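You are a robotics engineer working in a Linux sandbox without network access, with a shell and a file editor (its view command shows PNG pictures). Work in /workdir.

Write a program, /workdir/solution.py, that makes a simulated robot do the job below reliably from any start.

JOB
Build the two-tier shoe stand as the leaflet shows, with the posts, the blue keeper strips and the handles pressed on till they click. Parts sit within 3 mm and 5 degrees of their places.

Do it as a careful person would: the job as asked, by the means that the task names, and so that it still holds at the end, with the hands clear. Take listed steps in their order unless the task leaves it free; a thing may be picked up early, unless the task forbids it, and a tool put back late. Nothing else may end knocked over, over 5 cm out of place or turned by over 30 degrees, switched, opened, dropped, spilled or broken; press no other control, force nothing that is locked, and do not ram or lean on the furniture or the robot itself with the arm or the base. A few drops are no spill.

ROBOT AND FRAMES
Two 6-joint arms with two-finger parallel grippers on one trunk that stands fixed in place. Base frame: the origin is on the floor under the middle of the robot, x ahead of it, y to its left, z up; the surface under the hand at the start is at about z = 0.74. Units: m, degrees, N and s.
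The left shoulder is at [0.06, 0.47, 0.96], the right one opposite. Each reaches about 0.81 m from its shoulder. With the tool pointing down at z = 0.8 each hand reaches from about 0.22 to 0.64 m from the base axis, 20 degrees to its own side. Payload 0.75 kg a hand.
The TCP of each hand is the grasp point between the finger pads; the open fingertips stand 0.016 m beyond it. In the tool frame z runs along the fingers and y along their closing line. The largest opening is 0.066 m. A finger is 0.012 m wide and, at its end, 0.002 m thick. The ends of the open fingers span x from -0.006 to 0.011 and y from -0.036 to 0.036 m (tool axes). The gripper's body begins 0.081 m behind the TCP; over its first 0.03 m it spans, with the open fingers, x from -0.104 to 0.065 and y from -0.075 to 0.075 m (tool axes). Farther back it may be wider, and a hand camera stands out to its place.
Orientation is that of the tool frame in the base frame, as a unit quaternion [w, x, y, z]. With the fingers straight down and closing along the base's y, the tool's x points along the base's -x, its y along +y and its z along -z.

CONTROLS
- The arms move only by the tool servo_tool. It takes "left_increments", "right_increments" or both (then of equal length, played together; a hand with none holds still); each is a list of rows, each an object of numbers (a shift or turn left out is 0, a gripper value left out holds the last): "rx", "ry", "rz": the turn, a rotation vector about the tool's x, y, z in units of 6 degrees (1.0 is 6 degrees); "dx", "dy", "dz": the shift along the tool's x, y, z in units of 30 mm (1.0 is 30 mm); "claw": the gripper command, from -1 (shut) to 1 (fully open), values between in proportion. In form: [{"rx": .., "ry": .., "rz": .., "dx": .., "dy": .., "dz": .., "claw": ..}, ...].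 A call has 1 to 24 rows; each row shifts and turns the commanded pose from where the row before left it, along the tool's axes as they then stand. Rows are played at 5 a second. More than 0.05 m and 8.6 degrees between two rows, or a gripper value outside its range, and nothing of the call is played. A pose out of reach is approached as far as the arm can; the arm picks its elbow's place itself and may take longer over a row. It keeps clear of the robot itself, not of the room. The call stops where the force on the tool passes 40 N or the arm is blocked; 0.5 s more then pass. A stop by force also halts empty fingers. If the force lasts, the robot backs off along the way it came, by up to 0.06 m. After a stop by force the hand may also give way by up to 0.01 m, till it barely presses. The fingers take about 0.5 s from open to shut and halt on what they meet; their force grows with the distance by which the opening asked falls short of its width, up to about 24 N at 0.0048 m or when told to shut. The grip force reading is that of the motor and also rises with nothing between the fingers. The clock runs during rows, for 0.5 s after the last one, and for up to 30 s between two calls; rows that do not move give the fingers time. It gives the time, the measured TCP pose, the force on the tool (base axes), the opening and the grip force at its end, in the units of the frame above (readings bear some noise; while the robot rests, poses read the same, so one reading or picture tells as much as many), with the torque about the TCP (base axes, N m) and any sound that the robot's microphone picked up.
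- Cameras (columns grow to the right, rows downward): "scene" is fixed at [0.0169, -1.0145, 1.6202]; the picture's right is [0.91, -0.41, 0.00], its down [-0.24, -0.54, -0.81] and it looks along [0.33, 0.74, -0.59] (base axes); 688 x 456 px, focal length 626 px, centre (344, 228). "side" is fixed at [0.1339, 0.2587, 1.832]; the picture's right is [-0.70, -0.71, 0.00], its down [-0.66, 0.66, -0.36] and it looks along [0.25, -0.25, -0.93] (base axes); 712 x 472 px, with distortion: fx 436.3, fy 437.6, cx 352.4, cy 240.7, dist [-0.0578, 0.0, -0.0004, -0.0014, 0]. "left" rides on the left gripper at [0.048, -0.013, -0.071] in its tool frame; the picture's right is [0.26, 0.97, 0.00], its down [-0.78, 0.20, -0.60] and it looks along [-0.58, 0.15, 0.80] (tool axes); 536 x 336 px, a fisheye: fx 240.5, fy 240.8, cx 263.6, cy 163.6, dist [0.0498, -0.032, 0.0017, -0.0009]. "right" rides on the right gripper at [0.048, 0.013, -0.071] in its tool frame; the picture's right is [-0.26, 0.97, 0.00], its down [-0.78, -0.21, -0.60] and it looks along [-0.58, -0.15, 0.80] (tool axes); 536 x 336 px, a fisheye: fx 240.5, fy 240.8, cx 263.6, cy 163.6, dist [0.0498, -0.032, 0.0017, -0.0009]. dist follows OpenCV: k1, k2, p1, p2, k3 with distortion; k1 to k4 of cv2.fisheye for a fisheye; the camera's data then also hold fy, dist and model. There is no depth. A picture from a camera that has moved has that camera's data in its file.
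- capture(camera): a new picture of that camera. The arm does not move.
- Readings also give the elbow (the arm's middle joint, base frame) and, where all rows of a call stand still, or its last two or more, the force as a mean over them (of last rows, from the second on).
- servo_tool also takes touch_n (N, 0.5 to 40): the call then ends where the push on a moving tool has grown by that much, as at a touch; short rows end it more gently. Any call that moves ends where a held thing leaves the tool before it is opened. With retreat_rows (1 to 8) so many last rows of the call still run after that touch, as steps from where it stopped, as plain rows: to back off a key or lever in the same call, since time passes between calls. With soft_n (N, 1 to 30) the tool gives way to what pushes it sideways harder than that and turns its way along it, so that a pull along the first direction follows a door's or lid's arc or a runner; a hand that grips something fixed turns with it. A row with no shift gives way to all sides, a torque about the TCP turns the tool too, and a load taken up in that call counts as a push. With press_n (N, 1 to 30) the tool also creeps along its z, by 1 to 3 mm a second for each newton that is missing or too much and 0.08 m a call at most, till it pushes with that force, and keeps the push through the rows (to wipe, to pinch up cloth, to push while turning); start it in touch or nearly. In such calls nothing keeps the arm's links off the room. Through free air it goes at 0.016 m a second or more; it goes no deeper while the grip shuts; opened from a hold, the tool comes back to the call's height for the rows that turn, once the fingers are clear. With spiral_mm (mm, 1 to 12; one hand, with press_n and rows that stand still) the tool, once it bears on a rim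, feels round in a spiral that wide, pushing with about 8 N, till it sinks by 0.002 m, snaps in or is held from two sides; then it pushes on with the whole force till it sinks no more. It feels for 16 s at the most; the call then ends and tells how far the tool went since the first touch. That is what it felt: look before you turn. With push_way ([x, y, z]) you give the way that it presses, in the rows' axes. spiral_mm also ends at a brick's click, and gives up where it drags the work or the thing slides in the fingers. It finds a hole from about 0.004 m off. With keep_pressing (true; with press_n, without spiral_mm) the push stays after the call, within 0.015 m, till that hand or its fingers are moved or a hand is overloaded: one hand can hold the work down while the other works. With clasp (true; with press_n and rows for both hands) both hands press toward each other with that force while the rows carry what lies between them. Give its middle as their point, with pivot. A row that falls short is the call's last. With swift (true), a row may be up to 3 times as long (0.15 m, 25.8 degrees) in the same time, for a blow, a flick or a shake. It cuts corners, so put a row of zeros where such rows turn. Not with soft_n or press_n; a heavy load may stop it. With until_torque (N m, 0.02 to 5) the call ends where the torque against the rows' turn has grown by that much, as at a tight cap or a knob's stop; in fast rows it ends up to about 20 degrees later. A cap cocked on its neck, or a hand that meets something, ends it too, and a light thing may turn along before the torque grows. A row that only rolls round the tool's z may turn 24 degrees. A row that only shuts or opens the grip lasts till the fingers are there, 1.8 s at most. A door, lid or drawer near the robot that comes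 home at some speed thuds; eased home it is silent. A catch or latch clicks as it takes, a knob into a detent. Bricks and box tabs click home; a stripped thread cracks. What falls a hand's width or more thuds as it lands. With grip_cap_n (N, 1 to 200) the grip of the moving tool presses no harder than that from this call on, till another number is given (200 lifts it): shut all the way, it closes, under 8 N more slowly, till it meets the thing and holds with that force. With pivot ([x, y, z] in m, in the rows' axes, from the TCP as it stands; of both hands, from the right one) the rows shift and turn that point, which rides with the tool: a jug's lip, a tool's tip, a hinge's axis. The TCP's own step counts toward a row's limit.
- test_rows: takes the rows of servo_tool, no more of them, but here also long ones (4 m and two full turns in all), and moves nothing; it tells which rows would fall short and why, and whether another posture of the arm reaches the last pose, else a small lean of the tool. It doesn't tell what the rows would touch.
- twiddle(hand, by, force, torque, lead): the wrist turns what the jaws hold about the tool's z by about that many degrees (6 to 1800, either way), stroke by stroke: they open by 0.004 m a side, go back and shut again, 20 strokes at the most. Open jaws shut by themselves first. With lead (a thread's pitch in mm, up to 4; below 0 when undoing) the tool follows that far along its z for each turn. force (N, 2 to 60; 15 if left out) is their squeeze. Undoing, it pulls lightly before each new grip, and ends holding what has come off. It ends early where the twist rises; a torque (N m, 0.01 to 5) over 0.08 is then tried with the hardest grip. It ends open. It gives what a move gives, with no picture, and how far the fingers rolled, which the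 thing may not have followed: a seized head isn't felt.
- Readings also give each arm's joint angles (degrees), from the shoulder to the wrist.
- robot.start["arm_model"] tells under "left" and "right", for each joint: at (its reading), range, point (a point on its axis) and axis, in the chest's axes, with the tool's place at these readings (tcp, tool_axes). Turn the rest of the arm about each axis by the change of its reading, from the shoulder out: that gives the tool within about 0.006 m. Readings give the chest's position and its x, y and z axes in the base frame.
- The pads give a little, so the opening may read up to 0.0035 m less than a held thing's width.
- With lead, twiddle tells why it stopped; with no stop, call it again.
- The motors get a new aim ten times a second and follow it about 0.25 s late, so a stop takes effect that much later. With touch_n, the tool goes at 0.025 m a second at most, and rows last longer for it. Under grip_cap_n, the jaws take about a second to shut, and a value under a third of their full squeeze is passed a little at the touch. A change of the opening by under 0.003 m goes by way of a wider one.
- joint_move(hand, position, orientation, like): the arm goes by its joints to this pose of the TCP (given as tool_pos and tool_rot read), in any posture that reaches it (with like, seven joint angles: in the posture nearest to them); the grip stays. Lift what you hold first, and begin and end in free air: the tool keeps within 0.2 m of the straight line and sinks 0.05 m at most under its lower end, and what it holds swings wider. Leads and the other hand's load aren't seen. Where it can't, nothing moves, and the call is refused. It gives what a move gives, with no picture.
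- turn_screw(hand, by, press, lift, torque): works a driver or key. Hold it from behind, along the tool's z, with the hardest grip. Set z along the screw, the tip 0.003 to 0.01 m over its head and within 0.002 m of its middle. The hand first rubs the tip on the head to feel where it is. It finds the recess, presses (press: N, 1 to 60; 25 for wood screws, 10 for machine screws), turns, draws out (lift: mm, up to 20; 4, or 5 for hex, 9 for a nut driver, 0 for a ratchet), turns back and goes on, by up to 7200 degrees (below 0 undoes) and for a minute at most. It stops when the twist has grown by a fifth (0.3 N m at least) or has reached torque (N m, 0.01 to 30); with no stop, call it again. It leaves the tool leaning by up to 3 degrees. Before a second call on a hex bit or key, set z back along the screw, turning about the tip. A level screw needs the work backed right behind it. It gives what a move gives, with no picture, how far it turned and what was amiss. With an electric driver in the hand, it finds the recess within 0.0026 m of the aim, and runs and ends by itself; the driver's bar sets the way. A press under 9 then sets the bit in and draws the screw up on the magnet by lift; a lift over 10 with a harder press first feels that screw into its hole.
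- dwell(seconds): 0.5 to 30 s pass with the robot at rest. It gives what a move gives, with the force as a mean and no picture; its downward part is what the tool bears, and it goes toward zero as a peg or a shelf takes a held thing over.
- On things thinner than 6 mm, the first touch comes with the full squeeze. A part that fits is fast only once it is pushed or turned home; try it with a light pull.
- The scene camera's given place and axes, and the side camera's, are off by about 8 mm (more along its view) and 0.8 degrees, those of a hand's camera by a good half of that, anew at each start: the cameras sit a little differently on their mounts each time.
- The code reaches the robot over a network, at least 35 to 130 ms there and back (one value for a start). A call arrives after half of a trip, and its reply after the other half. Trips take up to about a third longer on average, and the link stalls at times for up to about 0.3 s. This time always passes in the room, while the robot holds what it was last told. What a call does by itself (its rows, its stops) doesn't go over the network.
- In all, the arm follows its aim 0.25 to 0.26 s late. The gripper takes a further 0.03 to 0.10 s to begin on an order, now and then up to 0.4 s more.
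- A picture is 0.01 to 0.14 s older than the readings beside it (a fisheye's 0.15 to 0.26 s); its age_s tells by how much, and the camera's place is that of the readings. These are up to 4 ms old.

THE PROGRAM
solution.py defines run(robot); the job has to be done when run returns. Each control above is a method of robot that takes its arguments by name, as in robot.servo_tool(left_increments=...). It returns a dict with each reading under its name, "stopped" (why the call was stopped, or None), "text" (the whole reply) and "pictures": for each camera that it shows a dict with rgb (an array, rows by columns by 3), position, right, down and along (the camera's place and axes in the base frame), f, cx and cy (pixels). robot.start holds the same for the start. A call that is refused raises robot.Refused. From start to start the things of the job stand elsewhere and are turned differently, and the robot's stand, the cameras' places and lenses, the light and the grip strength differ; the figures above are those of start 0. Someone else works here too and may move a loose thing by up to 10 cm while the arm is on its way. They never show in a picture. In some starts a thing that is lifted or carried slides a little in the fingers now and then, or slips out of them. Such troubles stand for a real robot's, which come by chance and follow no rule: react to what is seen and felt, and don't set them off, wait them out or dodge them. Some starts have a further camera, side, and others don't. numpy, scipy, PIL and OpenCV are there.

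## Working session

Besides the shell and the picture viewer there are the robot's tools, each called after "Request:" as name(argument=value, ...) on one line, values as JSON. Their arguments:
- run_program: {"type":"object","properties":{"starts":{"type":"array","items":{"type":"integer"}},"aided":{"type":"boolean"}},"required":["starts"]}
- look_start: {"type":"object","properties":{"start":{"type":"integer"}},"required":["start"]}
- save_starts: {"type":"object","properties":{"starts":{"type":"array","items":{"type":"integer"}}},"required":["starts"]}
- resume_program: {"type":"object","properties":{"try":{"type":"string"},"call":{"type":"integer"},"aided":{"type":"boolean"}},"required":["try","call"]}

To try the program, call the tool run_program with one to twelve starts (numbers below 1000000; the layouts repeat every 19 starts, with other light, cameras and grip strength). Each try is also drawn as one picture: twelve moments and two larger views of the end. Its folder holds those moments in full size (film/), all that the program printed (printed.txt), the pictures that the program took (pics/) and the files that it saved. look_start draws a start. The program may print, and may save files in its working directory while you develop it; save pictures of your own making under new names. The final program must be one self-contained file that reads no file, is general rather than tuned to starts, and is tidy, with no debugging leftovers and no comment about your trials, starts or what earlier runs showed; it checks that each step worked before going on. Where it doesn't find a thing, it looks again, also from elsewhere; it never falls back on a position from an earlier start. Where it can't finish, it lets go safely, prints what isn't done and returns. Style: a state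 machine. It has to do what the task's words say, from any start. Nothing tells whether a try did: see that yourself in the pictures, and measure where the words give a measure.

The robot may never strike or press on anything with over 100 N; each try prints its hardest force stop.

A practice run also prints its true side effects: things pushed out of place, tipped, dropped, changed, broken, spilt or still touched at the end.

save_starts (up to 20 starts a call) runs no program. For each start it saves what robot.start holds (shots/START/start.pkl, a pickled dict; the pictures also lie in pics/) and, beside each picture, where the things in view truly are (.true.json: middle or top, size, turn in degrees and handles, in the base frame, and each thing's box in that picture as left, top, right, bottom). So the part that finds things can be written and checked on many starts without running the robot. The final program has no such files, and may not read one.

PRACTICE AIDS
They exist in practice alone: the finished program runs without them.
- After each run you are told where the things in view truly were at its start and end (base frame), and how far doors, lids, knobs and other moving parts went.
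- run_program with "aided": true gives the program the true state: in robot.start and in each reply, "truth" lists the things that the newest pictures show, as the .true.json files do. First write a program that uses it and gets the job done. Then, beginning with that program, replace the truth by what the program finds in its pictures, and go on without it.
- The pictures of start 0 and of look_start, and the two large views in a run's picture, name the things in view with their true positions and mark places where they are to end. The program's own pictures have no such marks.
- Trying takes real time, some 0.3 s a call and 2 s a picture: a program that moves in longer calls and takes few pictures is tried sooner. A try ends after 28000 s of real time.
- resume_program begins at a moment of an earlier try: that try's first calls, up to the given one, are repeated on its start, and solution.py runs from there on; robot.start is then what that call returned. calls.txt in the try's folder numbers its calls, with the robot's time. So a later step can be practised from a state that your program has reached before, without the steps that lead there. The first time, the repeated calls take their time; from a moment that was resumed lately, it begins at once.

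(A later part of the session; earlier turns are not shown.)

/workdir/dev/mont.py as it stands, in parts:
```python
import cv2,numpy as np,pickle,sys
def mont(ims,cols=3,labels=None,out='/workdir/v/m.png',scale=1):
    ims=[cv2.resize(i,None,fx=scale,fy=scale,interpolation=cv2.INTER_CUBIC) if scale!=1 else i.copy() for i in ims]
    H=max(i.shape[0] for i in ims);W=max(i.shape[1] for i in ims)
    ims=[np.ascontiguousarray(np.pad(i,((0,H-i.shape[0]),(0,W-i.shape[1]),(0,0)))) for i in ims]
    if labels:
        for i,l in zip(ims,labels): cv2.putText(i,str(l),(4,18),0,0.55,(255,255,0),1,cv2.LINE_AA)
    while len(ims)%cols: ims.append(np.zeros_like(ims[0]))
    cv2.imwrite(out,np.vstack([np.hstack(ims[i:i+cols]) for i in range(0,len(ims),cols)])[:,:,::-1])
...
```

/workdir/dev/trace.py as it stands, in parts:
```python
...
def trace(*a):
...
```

Request:
run_program(starts=[40,46,45,42,51,48,52,47])

```text
start 40: the program ran to its end; ended at 425 s after 363 calls; force stops 0; side effects: none; picture: runs/009_start40/film.png
truly, at the start (base frame, m): stand base frame middle [0.486, 0.051, 0.759], turned -90.0 degrees; steel rod middle [0.499, 0.482, 0.757], turned -5.0 degrees; steel rod middle [0.497, 0.451, 0.757], turned -5.0 degrees; steel rod middle [0.495, 0.42, 0.757], turned -5.0 degrees; steel rod middle [0.492, 0.389, 0.757], turned -5.0 degrees; steel rod middle [0.49, 0.358, 0.757], turned -5.0 degrees; steel rod middle [0.487, 0.328, 0.757], turned -5.0 degrees; steel rod middle [0.485, 0.297, 0.757], turned -5.0 degrees; steel rod middle [0.482, 0.266, 0.757], turned -5.0 degrees; notched side bar middle [0.521, -0.423, 0.754], turned 86.0 degrees; notched side bar middle [0.545, -0.209, 0.754], turned 82.0 degrees; corner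 post middle [0.308, -0.15, 0.838], turned 95.0 degrees; corner post middle [0.313, -0.205, 0.838], turned 95.0 degrees; corner post middle [0.317, -0.259, 0.838], turned 95.0 degrees; corner post middle [0.322, -0.314, 0.838], turned 95.0 degrees; arched handle middle [0.524, -0.288, 0.789], turned -93.0 degrees
truly, at the end (base frame, m): stand base frame middle [0.486, 0.05, 0.759], turned -90.0 degrees; steel rod middle [0.432, 0.051, 0.765], turned -90.0 degrees; steel rod middle [0.497, 0.451, 0.757], turned -5.0 degrees; steel rod middle [0.495, 0.42, 0.757], turned -5.0 degrees; steel rod middle [0.492, 0.389, 0.757], turned -5.0 degrees; steel rod middle [0.49, 0.358, 0.757], turned -5.0 degrees; steel rod middle [0.47, 0.048, 0.77], turned 90.0 degrees; steel rod middle [0.506, 0.048, 0.77], turned 91.0 degrees; steel rod middle [0.54, 0.051, 0.765], turned -90.0 degrees; notched side bar middle [0.521, -0.423, 0.754], turned 86.0 degrees; notched side bar middle [0.545, -0.209, 0.754], turned 82.0 degrees; corner post middle [0.308, -0.15, 0.838], turned 95.0 degrees; corner post middle [0.313, -0.205, 0.838], turned 95.0 degrees; corner post middle [0.317, -0.259, 0.838], turned 95.0 degrees; corner post middle [0.322, -0.314, 0.838], turned 95.0 degrees; arched handle middle [0.524, -0.288, 0.789], turned -93.0 degrees
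/workdir/runs/009_start40 2 21
Setback: the lower rod 2 does not sit in its place
Setback: the lower rod 3 does not sit in its place
Setback: blocked
The shoe stand is built.
real 651 s, cpu 43 s

start 46: the program ran to its end; ended at 401 s after 307 calls; force stops 0; side effects: none; picture: runs/009_start46/film.png
truly, at the start (base frame, m): stand base frame middle [0.488, -0.007, 0.759], turned -90.0 degrees; steel rod middle [0.457, 0.443, 0.757], turned 6.0 degrees; steel rod middle [0.46, 0.413, 0.757], turned 6.0 degrees; steel rod middle [0.463, 0.382, 0.757], turned 6.0 degrees; steel rod middle [0.466, 0.351, 0.757], turned 6.0 degrees; steel rod middle [0.469, 0.32, 0.757], turned 6.0 degrees; steel rod middle [0.472, 0.289, 0.757], turned 6.0 degrees; steel rod middle [0.475, 0.258, 0.757], turned 6.0 degrees; steel rod middle [0.478, 0.228, 0.757], turned 6.0 degrees; notched side bar middle [0.522, -0.232, 0.754], turned -89.0 degrees; notched side bar middle [0.523, -0.306, 0.754], turned -89.0 degrees; corner post middle [0.306, -0.259, 0.838], turned 87.0 degrees; corner post middle [0.303, -0.313, 0.838], turned 87.0 degrees; corner post middle [0.3, -0.368, 0.838], turned 87.0 degrees; corner post middle [0.297, -0.423, 0.838], turned 87.0 degrees; arched handle middle [0.542, -0.375, 0.789], turned -90.0 degrees
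truly, at the end (base frame, m): stand base frame middle [0.488, -0.007, 0.759], turned -90.0 degrees; steel rod middle [0.47, -0.008, 0.765], turned 90.0 degrees; steel rod middle [0.46, 0.412, 0.757], turned 6.0 degrees; steel rod middle [0.463, 0.381, 0.757], turned 6.0 degrees; steel rod middle [0.466, 0.351, 0.757], turned 6.0 degrees; steel rod middle [0.469, 0.32, 0.757], turned 6.0 degrees; steel rod middle [0.433, -0.008, 0.765], turned 90.0 degrees; steel rod middle [0.505, -0.007, 0.765], turned 90.0 degrees; steel rod middle [0.542, -0.007, 0.765], turned 90.0 degrees; notched side bar middle [0.484, -0.198, 0.754], turned -94.0 degrees; notched side bar middle [0.523, -0.306, 0.754], turned -89.0 degrees; corner post middle [0.306, -0.259, 0.838], turned 87.0 degrees; corner post middle [0.303, -0.313, 0.838], turned 87.0 degrees; corner post middle [0.3, -0.368, 0.838], turned 87.0 degrees; corner post middle [0.297, -0.423, 0.838], turned 87.0 degrees; arched handle middle [0.542, -0.375, 0.789], turned -90.0 degrees
/workdir/runs/009_start46 8 21
Setback: the lower rod 1 does not sit in its place
Setback: the lower rod 3 does not sit in its place
Setback: the lower right keeper strip does not sit in its place
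Setback: the lower left keeper strip does not sit in its place
The shoe stand is built.
real 597 s, cpu 39 s

start 45: the program ran to its end; ended at 399 s after 322 calls; force stops 0; side effects: none; picture: runs/009_start45/film.png
truly, at the start (base frame, m): stand base frame middle [0.533, 0.106, 0.759], turned -86.0 degrees; steel rod middle [0.469, 0.544, 0.757], turned -3.0 degrees; steel rod middle [0.468, 0.514, 0.757], turned -3.0 degrees; steel rod middle [0.466, 0.483, 0.757], turned -3.0 degrees; steel rod middle [0.464, 0.452, 0.757], turned -3.0 degrees; steel rod middle [0.463, 0.421, 0.757], turned -3.0 degrees; steel rod middle [0.461, 0.39, 0.757], turned -3.0 degrees; steel rod middle [0.459, 0.359, 0.757], turned -3.0 degrees; steel rod middle [0.457, 0.328, 0.757], turned -3.0 degrees; notched side bar middle [0.521, -0.118, 0.754], turned -103.0 degrees; notched side bar middle [0.511, -0.191, 0.754], turned -90.0 degrees; corner post middle [0.346, -0.175, 0.838], turned 85.0 degrees; corner post middle [0.341, -0.23, 0.838], turned 85.0 degrees; corner post middle [0.336, -0.284, 0.838], turned 85.0 degrees; corner post middle [0.331, -0.339, 0.838], turned 85.0 degrees; arched handle middle [0.5, -0.24, 0.789], turned -94.0 degrees
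truly, at the end (base frame, m): stand base frame middle [0.534, 0.109, 0.759], turned -85.0 degrees; steel rod middle [0.481, 0.104, 0.765], turned 95.0 degrees; steel rod middle [0.468, 0.513, 0.757], turned -3.0 degrees; steel rod middle [0.466, 0.483, 0.757], turned -3.0 degrees; steel rod middle [0.464, 0.452, 0.757], turned -3.0 degrees; steel rod middle [0.463, 0.421, 0.757], turned -3.0 degrees; steel rod middle [0.516, 0.107, 0.765], turned 95.0 degrees; steel rod middle [0.552, 0.11, 0.765], turned 95.0 degrees; steel rod middle [0.587, 0.114, 0.765], turned 95.0 degrees; notched side bar middle [0.521, -0.118, 0.754], turned -103.0 degrees; notched side bar middle [0.511, -0.191, 0.754], turned -90.0 degrees; corner post middle [0.346, -0.175, 0.838], turned 85.0 degrees; corner post middle [0.341, -0.23, 0.838], turned 85.0 degrees; corner post middle [0.336, -0.284, 0.838], turned 85.0 degrees; corner post middle [0.331, -0.339, 0.838], turned 85.0 degrees; arched handle middle [0.5, -0.24, 0.789], turned -94.0 degrees
/workdir/runs/009_start45 7 21
Setback: the lower rod 4 does not sit in its place
The shoe stand is built.
real 599 s, cpu 40 s

start 42: the program ran to its end; ended at 365 s after 246 calls; force stops 0; side effects: none; picture: runs/009_start42/film.png
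truly, at the start (base frame, m): stand base frame middle [0.509, 0.176, 0.759], turned -86.0 degrees; steel rod middle [0.462, 0.6, 0.757], turned 0.0 degrees; steel rod middle [0.462, 0.569, 0.757], turned 0.0 degrees; steel rod middle [0.462, 0.538, 0.757], turned 0.0 degrees; steel rod middle [0.463, 0.507, 0.757], turned 0.0 degrees; steel rod middle [0.463, 0.476, 0.757], turned 0.0 degrees; steel rod middle [0.463, 0.445, 0.757], turned 0.0 degrees; steel rod middle [0.463, 0.414, 0.757], turned 0.0 degrees; steel rod middle [0.464, 0.383, 0.757], turned 0.0 degrees; notched side bar middle [0.563, -0.057, 0.754], turned -107.0 degrees; notched side bar middle [0.499, -0.155, 0.754], turned -87.0 degrees; corner post middle [0.347, -0.114, 0.838], turned 83.0 degrees; corner post middle [0.34, -0.168, 0.838], turned 83.0 degrees; corner post middle [0.333, -0.223, 0.838], turned 83.0 degrees; corner post middle [0.326, -0.277, 0.838], turned 83.0 degrees; arched handle middle [0.546, -0.217, 0.789], turned -92.0 degrees
truly, at the end (base frame, m): stand base frame middle [0.507, 0.173, 0.759], turned -85.0 degrees; steel rod middle [0.462, 0.6, 0.757], turned 0.0 degrees; steel rod middle [0.462, 0.569, 0.757], turned 0.0 degrees; steel rod middle [0.462, 0.538, 0.757], turned 0.0 degrees; steel rod middle [0.463, 0.507, 0.757], turned 0.0 degrees; steel rod middle [0.463, 0.476, 0.757], turned 0.0 degrees; steel rod middle [0.463, 0.445, 0.757], turned 0.0 degrees; steel rod middle [0.463, 0.414, 0.757], turned 0.0 degrees; steel rod middle [0.464, 0.383, 0.757], turned 0.0 degrees; notched side bar middle [0.563, -0.057, 0.754], turned -107.0 degrees; notched side bar middle [0.493, 0.327, 0.91], turned 95.0 degrees; corner post middle [0.582, 0.336, 0.85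], turned 129.0 degrees; corner post middle [0.611, 0.027, 0.85], turned 129.0 degrees; corner post middle [0.403, 0.319, 0.85], turned -151.0 degrees; corner post middle [0.326, -0.276, 0.838], turned 83.0 degrees; arched handle middle [0.546, -0.217, 0.789], turned -92.0 degrees
/workdir/runs/009_start42 4 21
Setback: the base frame is not where it was expected
Setback: the near left post does not sit in its place
Setback: the post has been moved
Setback: the left side bar does not sit in its place
Not done: right side bar, left handle, right handle
real 535 s, cpu 44 s

start 51: the program ran to its end; ended at 352 s after 199 calls; force stops 0; side effects: none; picture: runs/009_start51/film.png
truly, at the start (base frame, m): stand base frame middle [0.522, -0.067, 0.759], turned -95.0 degrees; steel rod middle [0.449, 0.375, 0.757], turned 4.0 degrees; steel rod middle [0.452, 0.344, 0.757], turned 4.0 degrees; steel rod middle [0.454, 0.313, 0.757], turned 4.0 degrees; steel rod middle [0.456, 0.282, 0.757], turned 4.0 degrees; steel rod middle [0.458, 0.251, 0.757], turned 4.0 degrees; steel rod middle [0.46, 0.221, 0.757], turned 4.0 degrees; steel rod middle [0.462, 0.19, 0.757], turned 4.0 degrees; steel rod middle [0.464, 0.159, 0.757], turned 4.0 degrees; notched side bar middle [0.515, -0.285, 0.754], turned -88.0 degrees; notched side bar middle [0.545, -0.339, 0.754], turned -87.0 degrees; corner post middle [0.33, -0.281, 0.838], turned 81.0 degrees; corner post middle [0.322, -0.336, 0.838], turned 81.0 degrees; corner post middle [0.314, -0.39, 0.838], turned 81.0 degrees; corner post middle [0.305, -0.445, 0.838], turned 81.0 degrees; arched handle middle [0.532, -0.406, 0.789], turned -96.0 degrees
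truly, at the end (base frame, m): stand base frame middle [0.523, -0.067, 0.759], turned -96.0 degrees; steel rod middle [0.449, 0.375, 0.757], turned 4.0 degrees; steel rod middle [0.452, 0.344, 0.757], turned 4.0 degrees; steel rod middle [0.454, 0.313, 0.757], turned 4.0 degrees; steel rod middle [0.456, 0.282, 0.757], turned 4.0 degrees; steel rod middle [0.458, 0.251, 0.757], turned 4.0 degrees; steel rod middle [0.46, 0.221, 0.757], turned 4.0 degrees; steel rod middle [0.462, 0.19, 0.757], turned 4.0 degrees; steel rod middle [0.464, 0.159, 0.757], turned 4.0 degrees; notched side bar middle [0.518, -0.285, 0.754], turned -89.0 degrees; notched side bar middle [0.545, -0.339, 0.754], turned -87.0 degrees; corner post middle [0.628, 0.078, 0.85], turned -83.0 degrees; corner post middle [0.544, 0.114, 0.749], turned 90.0 degrees; corner post middle [0.313, -0.391, 0.838], turned 82.0 degrees; corner post middle [0.597, -0.23, 0.85], turned -84.0 degrees; arched handle middle [0.532, -0.406, 0.789], turned -96.0 degrees
/workdir/runs/009_start51 13 21
Setback: the base frame is not where it was expected
Setback: the post is not where it was expected
Setback: the post has been moved
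Setback: the right arm finds no free way
Not done: right side bar, left handle, right handle
real 525 s, cpu 58 s

start 48: the program ran to its end; ended at 344 s after 184 calls; force stops 0; side effects: none; picture: runs/009_start48/film.png
truly, at the start (base frame, m): stand base frame middle [0.63, 0.104, 0.759], turned -97.0 degrees; steel rod middle [0.53, 0.546, 0.757], turned -1.0 degrees; steel rod middle [0.529, 0.515, 0.757], turned -1.0 degrees; steel rod middle [0.529, 0.484, 0.757], turned -1.0 degrees; steel rod middle [0.529, 0.453, 0.757], turned -1.0 degrees; steel rod middle [0.529, 0.422, 0.757], turned -1.0 degrees; steel rod middle [0.528, 0.391, 0.757], turned -1.0 degrees; steel rod middle [0.528, 0.36, 0.757], turned -1.0 degrees; steel rod middle [0.528, 0.329, 0.757], turned -1.0 degrees; notched side bar middle [0.639, -0.108, 0.754], turned -92.0 degrees; notched side bar middle [0.63, -0.187, 0.754], turned -90.0 degrees; corner post middle [0.431, -0.154, 0.838], turned 78.0 degrees; corner post middle [0.42, -0.208, 0.838], turned 78.0 degrees; corner post middle [0.409, -0.262, 0.838], turned 78.0 degrees; corner post middle [0.397, -0.315, 0.838], turned 78.0 degrees; arched handle middle [0.608, -0.253, 0.789], turned -80.0 degrees
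truly, at the end (base frame, m): stand base frame middle [0.63, 0.104, 0.759], turned -97.0 degrees; steel rod middle [0.53, 0.546, 0.757], turned -1.0 degrees; steel rod middle [0.529, 0.515, 0.757], turned -1.0 degrees; steel rod middle [0.529, 0.484, 0.757], turned -1.0 degrees; steel rod middle [0.529, 0.453, 0.757], turned -1.0 degrees; steel rod middle [0.528, 0.424, 0.757], turned -1.0 degrees; steel rod middle [0.528, 0.391, 0.757], turned -1.0 degrees; steel rod middle [0.528, 0.361, 0.757], turned 0.0 degrees; steel rod middle [0.528, 0.33, 0.757], turned -1.0 degrees; notched side bar middle [0.638, -0.11, 0.754], turned -93.0 degrees; notched side bar middle [0.63, -0.187, 0.754], turned -90.0 degrees; corner post middle [0.704, 0.35, 0.756], turned -72.0 degrees; corner post middle [0.538, 0.374, 0.771], turned 27.0 degrees; corner post middle [0.434, -0.093, 0.749], turned 117.0 degrees; corner post middle [0.686, -0.09, 0.749], turned -95.0 degrees; arched handle middle [0.608, -0.253, 0.789], turned -80.0 degrees
/workdir/runs/009_start48 10 21
Setback: the post is not where it was expected
Setback: the post is not where it was expected
Setback: the post is not where it was expected
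Setback: the post is not where it was expected
Not done: left side bar, right side bar, left handle, right handle
real 501 s, cpu 33 s

start 52: the program ran to its end; ended at 299 s after 214 calls; force stops 1, the hardest at 44 N; side effects: none; picture: runs/009_start52/film.png
truly, at the start (base frame, m): stand base frame middle [0.511, -0.021, 0.759], turned 92.0 degrees; steel rod middle [0.477, 0.415, 0.757], turned -3.0 degrees; steel rod middle [0.476, 0.384, 0.757], turned -3.0 degrees; steel rod middle [0.474, 0.353, 0.757], turned -3.0 degrees; steel rod middle [0.472, 0.322, 0.757], turned -3.0 degrees; steel rod middle [0.47, 0.292, 0.757], turned -3.0 degrees; steel rod middle [0.468, 0.261, 0.757], turned -3.0 degrees; steel rod middle [0.466, 0.23, 0.757], turned -3.0 degrees; steel rod middle [0.464, 0.199, 0.757], turned -3.0 degrees; notched side bar middle [0.534, -0.228, 0.754], turned -88.0 degrees; notched side bar middle [0.482, -0.298, 0.754], turned -83.0 degrees; corner post middle [0.334, -0.254, 0.838], turned 79.0 degrees; corner post middle [0.324, -0.308, 0.838], turned 79.0 degrees; corner post middle [0.313, -0.362, 0.838], turned 79.0 degrees; corner post middle [0.303, -0.416, 0.838], turned 79.0 degrees; arched handle middle [0.523, -0.365, 0.789], turned -98.0 degrees
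truly, at the end (base frame, m): stand base frame middle [0.512, -0.021, 0.759], turned 92.0 degrees; steel rod middle [0.477, 0.415, 0.757], turned -3.0 degrees; steel rod middle [0.476, 0.384, 0.757], turned -3.0 degrees; steel rod middle [0.474, 0.353, 0.757], turned -3.0 degrees; steel rod middle [0.472, 0.322, 0.757], turned -3.0 degrees; steel rod middle [0.47, 0.292, 0.757], turned -3.0 degrees; steel rod middle [0.468, 0.261, 0.757], turned -3.0 degrees; steel rod middle [0.466, 0.23, 0.757], turned -3.0 degrees; steel rod middle [0.464, 0.199, 0.757], turned -3.0 degrees; notched side bar middle [0.519, -0.176, 0.906], turned -88.0 degrees; notched side bar middle [0.482, -0.298, 0.754], turned -83.0 degrees; corner post middle [0.595, 0.138, 0.85], turned 141.0 degrees; corner post middle [0.332, -0.322, 0.837], turned 68.0 degrees; corner post middle [0.322, -0.363, 0.838], turned 81.0 degrees; corner post middle [0.608, -0.172, 0.85], turned -38.0 degrees; arched handle middle [0.523, -0.365, 0.789], turned -98.0 degrees
/workdir/runs/009_start52 14 21
Setback: the post has been moved
Setback: the post has been moved
Setback: the right arm was stopped: stopped in row 5 (right hand): the force on the tool passed its limit at 44 N (the readings are from after the stop); the commanded pose is now the measured one
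Setback: the right side bar does not sit in its place
Not done: left handle, right handle
real 450 s, cpu 39 s

start 47: the program ran to its end; ended at 367 s after 253 calls; force stops 0; side effects: rr keeper0 is still touched; picture: runs/009_start47/film.png
truly, at the start (base frame, m): stand base frame middle [0.595, 0.163, 0.759], turned -92.0 degrees; steel rod middle [0.494, 0.588, 0.757], turned -4.0 degrees; steel rod middle [0.492, 0.557, 0.757], turned -4.0 degrees; steel rod middle [0.49, 0.526, 0.757], turned -4.0 degrees; steel rod middle [0.488, 0.495, 0.757], turned -4.0 degrees; steel rod middle [0.486, 0.464, 0.757], turned -4.0 degrees; steel rod middle [0.484, 0.433, 0.757], turned -4.0 degrees; steel rod middle [0.482, 0.403, 0.757], turned -4.0 degrees; steel rod middle [0.48, 0.372, 0.757], turned -4.0 degrees; notched side bar middle [0.564, -0.056, 0.754], turned -91.0 degrees; notched side bar middle [0.598, -0.121, 0.754], turned 95.0 degrees; corner post middle [0.387, -0.064, 0.838], turned 77.0 degrees; corner post middle [0.375, -0.117, 0.838], turned 77.0 degrees; corner post middle [0.362, -0.171, 0.838], turned 77.0 degrees; corner post middle [0.349, -0.224, 0.838], turned 77.0 degrees; arched handle middle [0.649, -0.182, 0.789], turned -83.0 degrees
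truly, at the end (base frame, m): stand base frame middle [0.595, 0.162, 0.759], turned -91.0 degrees; steel rod middle [0.494, 0.588, 0.757], turned -4.0 degrees; steel rod middle [0.492, 0.557, 0.757], turned -4.0 degrees; steel rod middle [0.49, 0.526, 0.757], turned -4.0 degrees; steel rod middle [0.488, 0.495, 0.757], turned -4.0 degrees; steel rod middle [0.541, 0.163, 0.765], turned 89.0 degrees; steel rod middle [0.577, 0.163, 0.765], turned 89.0 degrees; steel rod middle [0.614, 0.162, 0.765], turned 89.0 degrees; steel rod middle [0.649, 0.161, 0.765], turned 89.0 degrees; notched side bar middle [0.564, -0.056, 0.754], turned -91.0 degrees; notched side bar middle [0.598, -0.121, 0.754], turned 95.0 degrees; corner post middle [0.387, -0.064, 0.838], turned 77.0 degrees; corner post middle [0.375, -0.117, 0.838], turned 77.0 degrees; corner post middle [0.362, -0.171, 0.838], turned 77.0 degrees; corner post middle [0.349, -0.224, 0.838], turned 77.0 degrees; arched handle middle [0.649, -0.182, 0.789], turned -83.0 degrees
/workdir/runs/009_start47 9 21
Setback: the lower rod 1 does not sit in its place
Setback: the left hand did not get hold of the keeper strip
The shoe stand is built.
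real 529 s, cpu 38 s
```

```bash
cd /workdir; cat > dev/tr.sh <<'E'
# usage: tr.sh run [from call] [to call]
awk -v a=${2:-36} -v b=${3:-99999} '$1>=a && $1<=b' /workdir/runs/$1/trace.txt | grep -vE "route|candidate|score|sightings|plan cost|STATE (choose|pick|carry|align|insert)" | sed 's/  */ /g; s/\[ /[/g; s/ \]/]/g' | cut -c1-${4:-230}
E
sh dev/tr.sh 009_start40 36 150
```

```text
 52 78 SLOT lower rod 1
 52 78 stages l(-0,1 l15v) l(-0,1 l33v)
 55 103 obs 1 rod 146:0.94 | rod 0.1 -0.0 -0.0 -0.0 -0.1 -0.3 | view -0.0 -0.0 0.1 0.0 0.0 0.0
 58 108 width 0.0086 [2.3 -0. 0.6 0. -3.9 3.4]
 65 120 obs 2 frame 137:0.89,256:0.81 rod 29:1.00,50:0.47 | frame -0.3 -0.4 0.0 -0.0 0.0 -0.1 | rod -0.3 -0.4 1.1 0.0 -0.0 0.3 | view 0.4 -0.2 -0.7 0.0 -0.0 0.0 | view -0.3 0.4 -0.6 0.1 -0.0 0.0
 65 120 pegs [[0.0, -0.2, 33.8], [1.8, -0.2, 32.8]]
 72 125 obs 3 frame 122:0.75,270:0.77 rod 35:0.95,93:0.68 | frame -0.0 0.3 0.0 -0.0 -0.0 0.0 | rod 0.0 -0.0 0.2 0.2 0.0 -0.0 | view 0.3 -0.4 -0.6 0.0 0.0 0.1 | view -0.3 0.3 -0.5 0.2 -0.0 0.0
 72 125 pegs [[0.4, -0.8, 16.3], [-0.9, -0.8, 15.6]]
 78 130 obs 4 frame 110:0.71,249:0.74 rod 34:0.94,89:0.64 | frame -0.1 0.1 0.0 -0.0 -0.0 0.0 | rod 0.0 0.0 0.0 0.0 0.0 0.0 | view 0.4 -0.5 -0.8 0.0 0.1 0.1 | view -0.3 0.5 -0.5 0.1 -0.0 -0.0
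 78 130 pegs [[-0.3, -0.1, 12.4], [0.4, -0.1, 11.7]]
 82 132 obs 5 frame 111:0.70,254:0.73 rod 33:0.89,92:0.66 | frame 0.1 0.0 0.0 -0.0 0.0 -0.0 | rod 0.1 -0.0 -0.2 0.0 -0.0 0.0 | view 0.3 -0.5 -0.7 -0.0 0.0 0.1 | view -0.3 0.5 -0.6 0.1 -0.1 -0.0
 82 132 pegs [[-0.5, 0.1, 13.9], [-0.1, 0.1, 14.4]]
 82 132 start [-0.3 0.1 14.2 -0.1 0.1 0.1] F [7.2 -6.8 -4.3] lag [0.13 2.89 0.29 -0.24 0.11 -0.19] []
 83 134 in8 [-0.2 0.7 0.7 0.2 0.4 0.] F [-7.7 8.4 4.1] lag [0.19 0.47 0.46 -0.6 0.56 0.58] []
 84 134 seat [0.6 -0.7 0.3 -0.1 -0.3 -0.] F [2.6 -2. 10.] lag [0.09 0.25 -0.1 0.18 -0.09 -0.13] []
 85 135 press [0.6 -0.7 0.4 -0.1 -0.3 -0.] F [-4.1 4.5 9.] lag [0.1 -0.22 -0.03 -0.05 0.29 0.13] []
 87 135 obs 6 frame 108:0.73,241:0.75 rod 22:0.88,86:0.76 | frame 0.3 -0.0 0.0 -0.0 0.0 -0.1 | rod 0.0 -0.0 0.1 0.5 -0.0 0.5 | view 0.2 -0.5 -0.7 0.0 0.0 0.1 | view -0.3 0.5 -0.6 0.2 -0.0 -0.0
 87 135 pegs [[-1.4, -0.6, 1.6], [1.8, -0.6, -0.7]]
 87 135 STATE release
 92 140 obs 7 frame 146:0.88,307:0.74 rod 98:0.69,173:0.87 | frame -1.1 -0.3 0.0 -0.0 0.0 0.1 | rod -0.3 -0.1 0.6 -0.3 0.0 -0.2 | view 0.3 -0.1 -0.7 0.1 -0.0 -0.0 | view -0.1 0.1 -0.7 0.2 -0.0 0.0
 92 140 pegs [[-1.0, -0.7, 1.3], [0.9, -0.8, 0.8]]
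 92 140 SLOT lower rod 2
 92 140 stages l(-0,1 l15^) l(-0,1 l21^)
 95 147 obs 8 rod 140:0.90 | rod 0.4 0.2 0.0 0.0 0.1 -0.2 | view -0.1 -0.1 -0.2 -0.0 0.0 0.0
 98 151 width 0.0086 [-0.9 -0.3 -1.9 -0.2 8.6 -1.8]
 106 168 obs 9 frame 155:0.87,200:0.83 rod 32:0.89,26:0.90 | frame -0.2 0.3 0.0 -0.0 0.0 -0.0 | rod 0.1 -0.5 -0.6 0.7 -0.0 -0.0 | view 0.4 -0.3 -0.7 -0.1 -0.1 -0.1 | view -0.3 0.2 -0.4 0.1 0.0 0.1
 106 168 pegs [[0.1, -2.3, 30.3], [1.3, -2.4, 33.9]]
 113 173 obs 10 frame 131:0.90,205:0.85 rod 34:0.94,24:0.71 | frame -0.0 -0.2 0.0 -0.0 0.0 0.0 | rod 0.0 -0.0 -0.1 -0.0 0.0 -0.0 | view 0.3 -0.1 -0.6 0.1 -0.1 -0.1 | view -0.3 0.2 -0.3 0.1 0.0 0.1
 113 173 pegs [[0.3, 0.1, 15.8], [-0.5, 0.1, 14.5]]
 113 173 start [-0.1 0.1 15.1 -0.3 0. 0.2] F [2.2 -2.4 -4.6] lag [-0.07 2.64 0.67 -0.11 -0.06 0.14] []
 114 175 in8 [1.4 -1.6 5.1 -0.5 -0. 0.3] F [-2.1 0.7 3.3] lag [-0.06 0.18 0.4 -0.27 0.14 -0.13] []
 115 176 seat [1.6 -1.6 5. -0.5 -0.2 0.3] F [1.7 -2.5 9.1] lag [-0.08 -0.12 -0.33 -0.44 0.29 -0.23] []
 116 177 press [2.1 -2. 4.7 -0.7 -0.3 0.3] F [-2.3 0.2 11.5] lag [-0.07 -0.51 -0.29 -0.43 0.41 -0.29] []
 118 177 obs 11 frame 125:0.93,205:0.84 rod 34:0.94,18:0.56 | frame 0.0 -0.2 0.0 -0.0 0.0 -0.0 | rod 0.1 -0.1 -0.2 -0.6 0.0 0.3 | view 0.3 -0.1 -0.7 0.0 -0.1 -0.1 | view -0.3 0.1 -0.3 0.1 0.1 0.1
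 118 177 pegs [[3.8, -1.9, 7.9], [0.7, -2.0, 1.1]]
 118 177 STATE release
 123 182 obs 12 frame 236:0.90,213:0.87 rod 120:0.86,25:0.74 | frame -0.3 0.5 0.0 -0.0 0.0 0.0 | rod -0.4 -0.6 0.2 -0.3 0.0 0.2 | view 0.3 -0.4 -0.8 0.0 -0.1 -0.1 | view -0.3 0.2 0.1 0.1 0.0 0.1
 123 182 pegs [[3.9, -2.5, 9.0], [-0.1, -2.7, 0.4]]
 123 182 STATE recover
 123 182 SLOT lower rod 3
 123 182 stages l(-0,1 l15^) l(-0,1 l21^)
 126 188 obs 13 rod 143:0.92 | rod 0.7 0.2 0.1 0.0 0.0 -0.3 | view -0.2 -0.1 -0.3 -0.0 0.0 0.0
 129 193 width 0.0086 [-0.8 -0.2 -1. 2.9 4.9 1.1]
 135 203 obs 14 frame 195:1.00,241:0.92 rod 24:0.60,53:0.84 | frame -0.1 0.1 0.0 -0.0 -0.0 -0.0 | rod -0.2 0.1 0.8 -0.0 0.0 0.1 | view 0.5 -0.5 -1.1 0.0 0.0 -0.0 | view -0.4 0.5 -0.2 0.1 0.1 0.1
 135 203 pegs [[-1.3, 1.0, 31.0], [-1.4, 1.0, 33.0]]
 142 208 obs 15 frame 191:1.00,234:0.90 rod 34:0.89,54:0.79 | frame -0.0 0.0 0.0 -0.0 -0.0 -0.0 | rod -0.0 0.0 0.0 0.1 -0.0 0.0 | view 0.5 -0.5 -0.8 -0.0 -0.0 -0.0 | view -0.5 0.5 -0.0 0.1 0.1 0.1
 142 208 pegs [[0.5, -0.4, 15.7], [-0.3, -0.4, 15.2]]
 142 208 start [0.1 -0.4 15.5 -0.1 -0.1 0.1] F [0. 0.8 -4.5] lag [-0.16 2.8 0.58 0.06 0.09 -0.2] []
 143 210 in8 [1.6 -1.8 5.2 -0.4 -0.2 0.3] F [-2.7 4.2 5.8] lag [-0.15 0.16 0.4 0.22 0.12 -0.57] []
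 144 211 seat [1.8 -1.9 5. -0.6 -0.4 0.4] F [2.8 -3.8 12.9] lag [-0.14 -0.19 -0.19 0.21 -0.02 -0.61] []
 145 212 press [1.9 -2.2 5.1 -0.8 -0.3 0.4] F [-2.3 1.8 11.5] lag [-0.08 -0.64 -0.17 -0.17 0.35 -0.32] []
 147 212 obs 16 frame 182:1.00,231:0.89 rod 34:0.87,53:0.75 | frame -0.1 0.0 0.0 -0.0 -0.0 0.0 | rod 0.0 0.0 -0.1 -0.9 0.0 0.1 | view 0.2 -0.3 -0.9 0.0 -0.0 -0.1 | view -0.1 0.3 0.3 0.1 0.1 0.1
 147 212 pegs [[2.8, -1.9, 9.6], [0.9, -2.1, 0.5]]
 147 212 STATE release
```

```bash
cd /workdir; sed -i 's/| cut -c1-/| if [ -z "$V" ]; then sed "s\/ | .*\/\/"; else cat; fi | cut -c1-/' dev/tr.sh; grep SLOT runs/009_start45/trace.txt | tail -2; sh dev/tr.sh 009_start45 $(grep SLOT runs/009_start45/trace.txt | tail -2 | head -1 | awk '{print $1}') | grep -v " obs "; echo; sh dev/tr.sh 009_start46 $(grep SLOT runs/009_start46/trace.txt | tail -2 | head -1 | awk '{print $1}') 9999 500 | grep -v " obs "
```

```text
 234  301 SLOT lower right keeper strip
 287  361 SLOT lower left keeper strip
 234 301 pegs [[0.1, -0.3, -0.2], [0.6, -0.3, -3.0]]
 234 301 STATE recover
 234 301 SLOT lower right keeper strip
 234 301 stages r(-2,11 l30v) r(-2,11 l30v)
 242 315 width 0.0228 [-0.8 0.9 0.3 2.4 1.4 5.6]
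 249 329 pegs [[-1.0, 0.9, 29.7], [-1.0, 0.9, 30.5]]
 256 335 pegs [[0.8, -0.4, 10.6], [0.7, -0.2, 10.1]]
 262 339 pegs [[0.3, -0.9, 9.6], [0.2, -0.5, 9.6]]
 268 343 pegs [[-1.5, -0.5, 7.4], [-1.5, -0.7, 8.0]]
 272 348 start [-0.9 -2. 7.6 -0.7 0.4 0.2] F [-5.8 -7.5 2.6] lag [-0.14 0.5 0.34 0.3 0. -0.19] []
 273 349 in8 [-0.6 -0.3 0.1 -0.2 -0.1 0.1] F [-0.2 0. 5.2] lag [-0.05 0.12 0.13 -0.11 0.23 -0.02] ['heard: snap']
 274 350 seat [0.2 0.4 -0. -0.2 0.1 0.2] F [-11.1 -11.1 4.8] lag [0.12 0.37 0.37 0.06 0.42 -0.38] []
 275 350 press [0.8 0.5 -0.1 -0.1 -0.1 0.1] F [-6.9 -7. 8.5] lag [0.12 0.02 0.34 0.02 0.63 -0.35] ['heard: pop']
 276 352 press [0.9 0.7 -0.2 -0.1 -0.2 0.2] F [-11.8 -10.2 12.5] lag [0.17 -0.35 0.33 -0.03 0.95 -0.51] ['heard: snap']
 277 352 press [2.2 1.7 -0.1 0.1 -0.7 0.4] F [-10.1 -9. 13.7] lag [0.18 -0.68 0.33 -0.23 0.8 -0.55] ['heard: pop']
 278 353 press [2.5 1.8 -0.3 0. -0.8 0.4] F [-14. -10.8 17.8] lag [0.2 -1.05 0.36 -0.26 1.06 -0.67] ['heard: snap']
 279 354 press [4.2 2.9 -0.2 0.2 -1.2 0.6] F [-16.1 -14.4 20.1] lag [0.2 -1.24 0.05 -0.42 1.13 -0.82] ['heard: pop']
 280 355 press [4.3 3. -0.3 0.2 -1.3 0.5] F [-18.1 -16.5 23.] lag [0.23 -1.64 0.1 -0.4 1.44 -0.84] ['heard: snap']
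 282 355 pegs [[0.7, 0.2, -0.6], [0.7, 0.1, -0.7]]
 282 355 STATE release
 287 361 pegs [[0.5, 0.2, -0.7], [0.5, 0.2, -0.6]]
 287 361 SLOT lower left keeper strip
 287 361 stages l(0,12 l0^) l(0,12 l0^)
 293 370 width 0.0228 [-0.3 0.8 -1.1 -0.5 -0.5 1.9]
 300 381 pegs [[-2.7, 0.3, 31.8], [-2.8, 0.8, 30.9]]
 307 386 pegs [[0.1, -0.1, 10.3], [0.1, 0.2, 10.2]]
 307 386 start [0.1 0.1 10.3 0.1 0. 0.2] F [-5.6 2.2 2.6] lag [-0.1 0.16 0.96 -0.14 -0.58 -0.05] []
 308 388 in8 [-0.4 0.2 0.7 0.1 0.2 0.2] F [0.4 -0.1 5.2] lag [-0.13 0.21 -0.22 -0.16 0.57 -0.29] ['heard: snap']
 309 388 seat [0.1 -0.1 -0.2 0. 0.1 0.] F [-0.1 -0.1 5.4] lag [-0.13 0.32 -0.24 -0.17 0.35 -0.18] []
 310 389 press [0.2 -0.1 -0.2 0. 0.1 0.1] F [-5.8 2.4 9.9] lag [-0.13 -0.08 -0.33 -0.18 0.83 -0.17] []
 311 390 press [0.4 -0. -0.3 0. 0. 0.] F [-0.1 -0.2 18.7] lag [-0.12 -0.49 -0.37 -0.16 1.21 -0.16] []
 312 391 press [0.4 -0. -0.4 0. -0. -0.] F [-4.1 0.4 23.6] lag [-0.13 -0.93 -0.37 -0.14 1.59 -0.12] []
 313 392 press [0.8 -0.1 -0.4 -0. -0.1 -0.] F [-7. 3.2 28.6] lag [-0.11 -1.36 -0.4 -0.18 1.95 -0.03] []
 314 393 press [1. -0.1 -0.6 -0.1 -0.3 -0.1] F [-10. 4.4 32.9] lag [-0.1 -1.84 -0.3 -0.16 2.14 -0.02] []
 315 394 press [1.5 0.2 -1.3 -0.2 -0.5 -0.] F [-13.5 6.2 33.3] lag [-0.06 -2.26 -0.17 -0.17 2.24 0.] []
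 317 394 pegs [[0.1, -0.3, -0.1], [0.1, -0.2, -0.5]]
 317 394 STATE release
 322 399 pegs [[-0.1, -0.2, -0.1], [-0.1, -0.2, -0.2]]
 322 399 STATE finish

 224 277 pegs [[-0.2, -1.0, 0.6], [-0.1, -1.0, 1.0]]
 224 277 SLOT lower right keeper strip
 224 277 stages r(0,12 l0^) r(0,12 l0^)
 234 293 width 0.0229 [-0.8 0.6 -0.7 2. -2.7 -2.7]
 242 307 pegs [[1.0, -0.9, 30.5], [1.0, -1.1, 30.4]]
 249 312 pegs [[-0.0, 0.7, 11.2], [-0.0, 0.6, 11.0]]
 255 316 pegs [[-0.2, 0.4, 12.2], [-0.2, 1.0, 12.1]]
 261 320 pegs [[0.6, 0.4, 13.7], [0.6, 0.6, 13.6]]
 265 324 start [-0.2 -0.1 10.3 -0.2 0.4 -0.] F [-0.9 -0.8 -6.2] lag [0.03 3.12 0.26 -0.1 0.41 -0.15] []
 266 343 spiral [7.9 5.7 6.8 2.2 -3. -0.6] F [-7.2 -6.2 8.2] lag [0.04 2.54 2.25 -0.05 -5.25 0.42] ['the right tool went since the first touch: [-0.0006, -0.0006, -0.0016]']
 268 343 pegs [[8.6, 5.6, 6.9], [8.6, 6.7, 6.8]]
 268 343 STATE release
 273 349 pegs [[7.4, 10.3, 5.7], [7.4, 11.2, 5.0]]
 273 349 STATE recover
 273 349 SLOT lower left keeper strip
 273 349 stages l(0,12 l0^) l(0,12 l0^)
 279 358 width 0.0229 [-0.2 0.5 -0.4 1.3 1.3 1.]
 286 370 pegs [[0.8, -0.7, 31.1], [0.8, -0.6, 30.8]]
 289 371 pegs [[-0.9, -0.5, 11.1], [-0.9, -0.6, 11.5]]
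 294 374 pegs [[0.5, 1.1, 8.3], [0.5, 1.1, 8.1]]
 299 377 pegs [[0.4, 0.3, 11.6], [0.4, 0.3, 11.2]]
 299 377 start [0.3 0.3 11.4 -0.1 -0.3 0.1] F [12.2 -8. -2.8] lag [0.16 2.92 0. -0.01 -0. 0.07] []
 300 396 spiral [7. -2.8 6.2 -2.1 -3. 0.1] F [-10.1 10.2 11.] lag [0.28 2.53 1.9 0.18 -4.8 -0.05] ['the left tool went since the first touch: [0.0007, 0.0015, -0.0021]']
 302 396 pegs [[7.1, -3.4, 6.5], [7.1, -3.6, 6.9]]
 302 396 STATE release
 307 401 pegs [[7.7, -7.4, 5.2], [7.7, -7.4, 5.4]]
 307 401 STATE recover
 307 401 STATE finish
```

```bash
cd /workdir; sh dev/tr.sh 009_start42 36 999 170 | grep -v "press.*\[\]$" | sed 's/ lag \[[^]]*\]//'
```

```text
 52 80 SLOT far left post
 52 80 stages l(1,118 l30v) l(1,118 l30v)
 55 109 obs 1 post 126:0.92
 60 115 width 0.0164 [0. 0.1 -0.6 -0.2 2.5 3.8]
 68 130 obs 2 frame 107:1.00,371:0.93 post 88:0.96,88:0.86
 68 130 pegs [[-1.1, 1.1, 43.7]]
 75 135 obs 3 frame 125:0.91,357:0.92 post 87:0.98,91:1.00
 75 135 pegs [[-2.5, 1.5, 18.8]]
 81 139 obs 4 frame 123:0.95,350:0.90 post 90:0.98,93:0.99
 81 139 pegs [[-0.3, 0.5, 22.0]]
 81 139 start [-0.2 0.3 22. 0.1 0. 0.2] F [1.9 -0.4 -4.2] []
 82 141 in8 [0.4 -0.7 9.8 0.1 0.4 -0.2] F [2. -0.1 3.7] []
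 83 142 seat [0.3 -1.1 0.7 0.1 0.4 -0.3] F [2.1 0.5 6.1] []
 84 143 press [1. -0.5 -0.2 0.1 -0. -0.4] F [1.8 -0.5 9.4] ['heard: snap']
 91 148 obs 5 frame 80:0.67,225:0.58 post 83:0.89,71:1.00
 91 148 pegs [[-1.8, 1.5, -0.2]]
 91 148 STATE release
 96 152 obs 6 frame 159:0.74,349:0.93 post 116:0.82,92:0.92
 96 152 pegs [[-1.4, 0.3, 0.7]]
 96 152 SLOT far right post
 96 152 stages l(1,119 l45v) l(1,119 l45v)
 102 166 obs 7 post 77:0.82
 106 172 width 0.0164 [0.1 -0.7 -0.7 6.7 1.7 -0.7]
 113 184 obs 8 frame 0:0.00,586:0.92 post 86:0.96,62:0.74
 113 184 pegs [[-0.5, 2.4, 37.2]]
 120 189 obs 9 frame 0:0.00,574:0.92 post 89:0.97,61:0.71
 120 189 pegs [[0.6, 1.4, 23.4]]
 126 193 obs 10 frame 0:0.00,559:0.91 post 86:0.95,59:0.76
 126 193 pegs [[0.0, 0.6, 18.0]]
 132 197 obs 11 frame 0:0.00,558:0.90 post 84:0.91,63:0.77
 132 197 pegs [[-0.6, 0.4, 20.3]]
 134 200 start [-0.7 -0.2 22.9 0.1 -0.2 -0.] F [-1.7 1.8 -5.1] []
 135 201 in8 [-0.2 -0.5 8.5 0.2 -0.1 -0.] F [4.9 -3.5 2.4] []
 136 202 seat [0.2 0. 0.7 -0.1 -0.3 -0.1] F [-0.8 0.8 4.] []
 137 203 press [0.3 0.1 -0.3 -0.1 -0.2 -0.] F [-1.6 1.5 8.1] ['heard: snap']
 144 208 obs 12 frame 0:0.00,263:0.38 post 84:0.91,67:0.87
 144 208 STATE recover
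 147 213 SLOT near left post
 147 213 stages l(2,119 l60^) l(2,119 l60^)
 151 225 obs 13 post 139:0.92
 156 231 width 0.0164 [-0.4 -0.1 3.3 -2.8 -3.6 -2.3]
 164 249 obs 14 frame 97:0.87,90:0.87 post 66:0.96,39:0.75
 164 249 pegs [[-0.9, 1.1, 46.4]]
 171 254 obs 15 frame 83:0.86,84:0.85 post 59:0.98,59:1.00
 171 254 pegs [[0.3, 1.6, 21.0]]
 175 257 obs 16 frame 87:0.89,84:0.86 post 57:0.97,57:1.00
 175 257 pegs [[0.7, 0.3, 20.6]]
 179 259 obs 17 frame 87:0.90,84:0.86 post 57:0.97,59:1.00
 179 259 pegs [[0.0, -0.3, 22.6]]
 179 259 start [-0.1 0.1 22.6 -0.2 -0.1 0.2] F [1.3 -2.5 1.1] []
 180 261 in8 [0.2 -0.2 9.7 -0.1 0.1 0.2] F [2.1 -1.9 3.2] []
 181 262 seat [0.4 -0.4 1.4 -0.1 0.2 0.2] F [0.5 -1.7 5.6] []
 182 263 press [0. -0.5 0.3 -0. 0.1 0.2] F [-1.9 -1.6 11.1] ['heard: snap']
 189 268 obs 18 frame 95:0.86,76:0.82 post 38:0.72,51:1.00
 189 268 pegs [[0.9, 1.2, -8.5]]
 189 268 STATE release
 194 272 obs 19 frame 232:0.97,78:0.84 post 89:0.90,50:1.00
 194 272 pegs [[0.2, 0.8, -8.1]]
 194 272 STATE recover
 194 272 SLOT near right post
 194 272 stages r(1,118 l30^) r(1,118 l30^)
 198 282 obs 20 post 53:0.34
 198 282 STATE recover
 198 282 SLOT left side bar
 198 282 stages r(71,14 l45v) r(71,14 l45v) l(-0,14 l30^) l(-0,14 l30^)
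 201 290 obs 21 bar 203:0.96
 204 294 width 0.023 [1. 1.4 0. 3. 2.8 3.7]
 205 296 STATE hand_over
 214 319 obs 22 bar 153:0.93,115:0.85
 219 326 width 0.023 [0.2 -1.2 -0.7 -4.8 2. -3.2]
 232 353 obs 23 frame 244:0.96,458:0.90 post 0:0.00,137:0.99 post 0:0.00,128:0.86 bar 88:0.94,162:0.96
 232 353 pegs [[0.2, 0.7, 67.7], [0.4, -1.2, 65.8]]
 236 355 obs 24 frame 243:0.96,463:0.92 post 0:0.00,125:0.99 post 0:0.00,125:0.93 bar 89:0.95,155:0.88
 236 355 pegs [[-0.1, 0.5, 47.1], [-0.1, 0.4, 48.1]]
 236 355 start [-0.2 0.4 47.6 0.3 -0.3 -0.] F [0.1 0.4 3.3] []
 237 357 in8 [-1. -1.5 40.3 0.4 -0.6 -0.6] F [-2.2 -0.4 5.5] []
 238 359 seat [-0.5 -1.5 1.5 0.2 -0.4 -0.7] F [-0.7 -2.2 5.3] []
 241 360 obs 25 frame 219:0.85,462:0.92 post 0:0.00,104:1.00 post 0:0.00,98:0.90 bar 85:0.92,141:0.95
 241 360 pegs [[-1.4, -0.0, -0.8], [-1.0, -3.3, -1.6]]
 241 360 STATE release
 246 365 obs 26 frame 417:0.98,457:0.91 post 13:0.87,103:0.99 post 28:1.00,98:0.90 bar 120:0.98,168:0.93
 246 365 pegs [[-1.2, -0.5, -0.5], [-0.9, -2.9, -2.1]]
 246 365 STATE recover
 246 365 STATE finish
```

```bash
cd /workdir; cat > dev/ov.py <<'E'
import sys,cv2,numpy as np
# ov.py run:obs ... -> v/m.png
tiles=[]
for a in sys.argv[1:]:
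    r,os_=a.split(':')
    for o in os_.split(','):
        half=o[-1] if o[-1] in 'lr' else '';o=o.rstrip('lr')
        im=cv2.imread(f'/workdir/runs/{r[:3]}_start{r[4:]}/o{int(o):03d}.jpg')
        for k in range(im.shape[1]//1072):
            if half and 'lr'[k]!=half: continue
            t=im[:,k*1072:(k+1)*1072].copy();cv2.putText(t,f'{r}:{o}',(5,30),0,1,(0,255,255),2);tiles.append(cv2.resize(t,None,fx=.72,fy=.72,interpolation=cv2.INTER_AREA))
if len(tiles)%2 and len(tiles)>1: tiles.append(tiles[0]*0)
cv2.imwrite('/workdir/v/m.png',np.vstack([np.hstack(tiles[i:i+2]) for i in range(0,len(tiles),2)]))
E
python3 dev/ov.py 009_42:26,20 009_52:$(grep -B1 "STATE recover" runs/009_start52/trace.txt | grep obs | head -1 | awk '{print $4}'); grep -E "obs (20|25|26) " runs/009_start42/trace.txt; for s in 48 51 52; do echo $s; grep -B1 "STATE recover" runs/009_start$s/trace.txt | grep obs; grep stages runs/009_start$s/trace.txt; done
```

```text
 198  282 obs 20 post 53:0.34 | post 0.3 1.1 0.1 -0.0 -0.0 0.0 | view -0.1 -0.3 -0.5 -0.0 0.0 0.0
 241  360 obs 25 frame 219:0.85,462:0.92 post 0:0.00,104:1.00 post 0:0.00,98:0.90 bar 85:0.92,141:0.95 | frame 0.4 0.2 0.0 0.0 0.0 -0.1 | post -0.1 0.0 0.0 0.0 0.1 -0.0 | post -0.3 0.2 -0.0 0.1 0.1 -0.0 | bar -0.6 -0.0 0.0 0.1 0.8 -0.3 | view -0.1 -0.2 -0.5 -0.0 0.1 -0.0 | view 0.0 0.2 -0.2 -0.1 -0.2 0.0
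 246  365 obs 26 frame 417:0.98,457:0.91 post 13:0.87,103:0.99 post 28:1.00,98:0.90 bar 120:0.98,168:0.93 | frame -0.3 0.3 0.0 0.0 0.0 -0.0 | post -0.1 0.0 -0.1 -0.0 -0.0 0.0 | post -0.4 -0.2 -0.0 0.4 -0.2 0.0 | bar -0.3 -0.6 -0.1 -0.3 0.2 -0.1 | view -0.1 -0.3 -0.5 0.0 0.2 -0.0 | view 0.2 0.2 -0.2 -0.1 -0.2 0.0
48
  83  159 obs 5 frame 0:0.00,505:0.92 post 11:0.07,6:0.08 | frame -0.0 0.1 0.0 -0.0 0.0 -0.0 | post -0.4 0.1 -0.0 -0.0 -0.1 -0.0 | view 0.0 -0.0 0.0 0.0 -0.0 -0.0 | view 0.0 -0.0 -1.6 -0.0 -0.1 0.0
 112  215 obs 10 frame 179:0.64,482:0.95 post 3:0.06,4:0.04 | frame -0.2 0.1 0.0 -0.0 0.0 0.0 | post 0.1 -0.2 -0.2 0.0 -0.1 -0.0 | view 0.2 0.4 -0.2 0.1 -0.0 0.2 | view -0.1 -0.4 -1.6 -0.1 -0.1 -0.1
 154  282 obs 17 frame 257:0.97,222:0.79 post 4:0.03,2:0.01 | frame -0.4 0.2 0.0 -0.0 -0.0 0.1 | post 0.7 -0.2 -0.1 0.0 -0.1 0.0 | view -0.2 0.1 -0.3 0.1 0.2 -0.1 | view 0.3 -0.1 -0.3 -0.1 -0.0 0.0
 184  343 obs 22 frame 164:0.74,427:0.98 post 4:0.05,2:0.02 | frame -0.3 -0.0 -0.0 -0.0 -0.0 0.1 | post -1.0 -0.1 -0.4 -0.0 -0.3 0.0 | view 0.2 0.2 0.1 0.2 0.0 0.1 | view -0.2 -0.2 0.1 0.1 0.0 -0.0
  52   80 stages l(1,119 l45v) l(1,119 l45v)
  83  159 stages r(2,119 l60^) r(2,119 l60^)
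 112  215 stages l(2,169 l75^) l(2,169 l75^)
 154  282 stages r(1,118 l30v) r(1,118 l30v)
51
 106  169 obs 7 frame 80:0.40,58:0.34 post 69:0.67,17:0.50 | frame 2.2 0.7 0.0 0.0 0.0 -0.4 | post -5.1 4.4 -0.1 2.6 3.5 -0.0 | view -0.7 0.2 -0.0 -0.1 0.0 -0.0 | view 0.1 -0.4 -0.6 -0.1 0.0 -0.1
 181  294 obs 19 frame 296:0.77,276:0.85 post 0:0.00,9:0.08 | frame -0.1 0.1 0.0 -0.0 0.0 0.0 | post -0.2 0.2 -0.4 -0.1 0.1 0.0 | view -0.1 0.8 -0.8 0.1 -0.1 0.0 | view 0.1 -0.8 0.6 -0.0 0.0 -0.1
 185  304 obs 20 post 59:0.38 | post -0.3 -0.3 0.1 -0.0 0.0 -0.0 | view 0.1 0.1 -0.5 0.0 -0.0 -0.0
  52   76 stages r(1,169 l45v) r(1,169 l45v) l(2,84 l60v) l(2,84 l60v)
 109  174 stages r(1,118 l30^) r(1,118 l30^)
 139  219 stages r(1,119 l45^) r(1,119 l45^)
 181  294 stages r(1,118 l30^) r(1,118 l30^)
 185  304 stages r(36,14 l0v) r(36,14 l45^) l(-37,14 l69v) l(-37,14 l60v)
52
 155  225 obs 14 post 66:0.41 | post -1.0 0.0 0.1 0.0 0.1 -0.0 | view 0.2 -0.0 -0.3 0.0 -0.0 0.0
 158  229 obs 15 post 62:0.41 | post -0.9 -0.6 0.1 -0.2 -0.1 0.0 | view 0.3 0.1 -0.2 0.0 -0.0 0.0
 161  237 obs 16 bar 104:0.92 | bar -1.3 0.5 0.1 -0.2 0.2 0.1 | view 0.3 -0.1 -0.4 -0.0 -0.0 -0.0
  52   77 stages r(1,168 l15v) r(1,168 l15v) l(2,84 l75v) l(2,84 l75v)
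 105  164 stages r(1,118 l30v) r(1,118 l30v)
 152  220 stages r(1,119 l45^) r(1,119 l45^)
 155  225 stages r(1,118 l30^) r(1,118 l30^)
 158  229 stages r(70,14 l15^) r(70,14 l15^) l(-1,14 l45^) l(-1,14 l45^)
 163  240 stages r(0,14 l15v) r(0,14 l15v)
```

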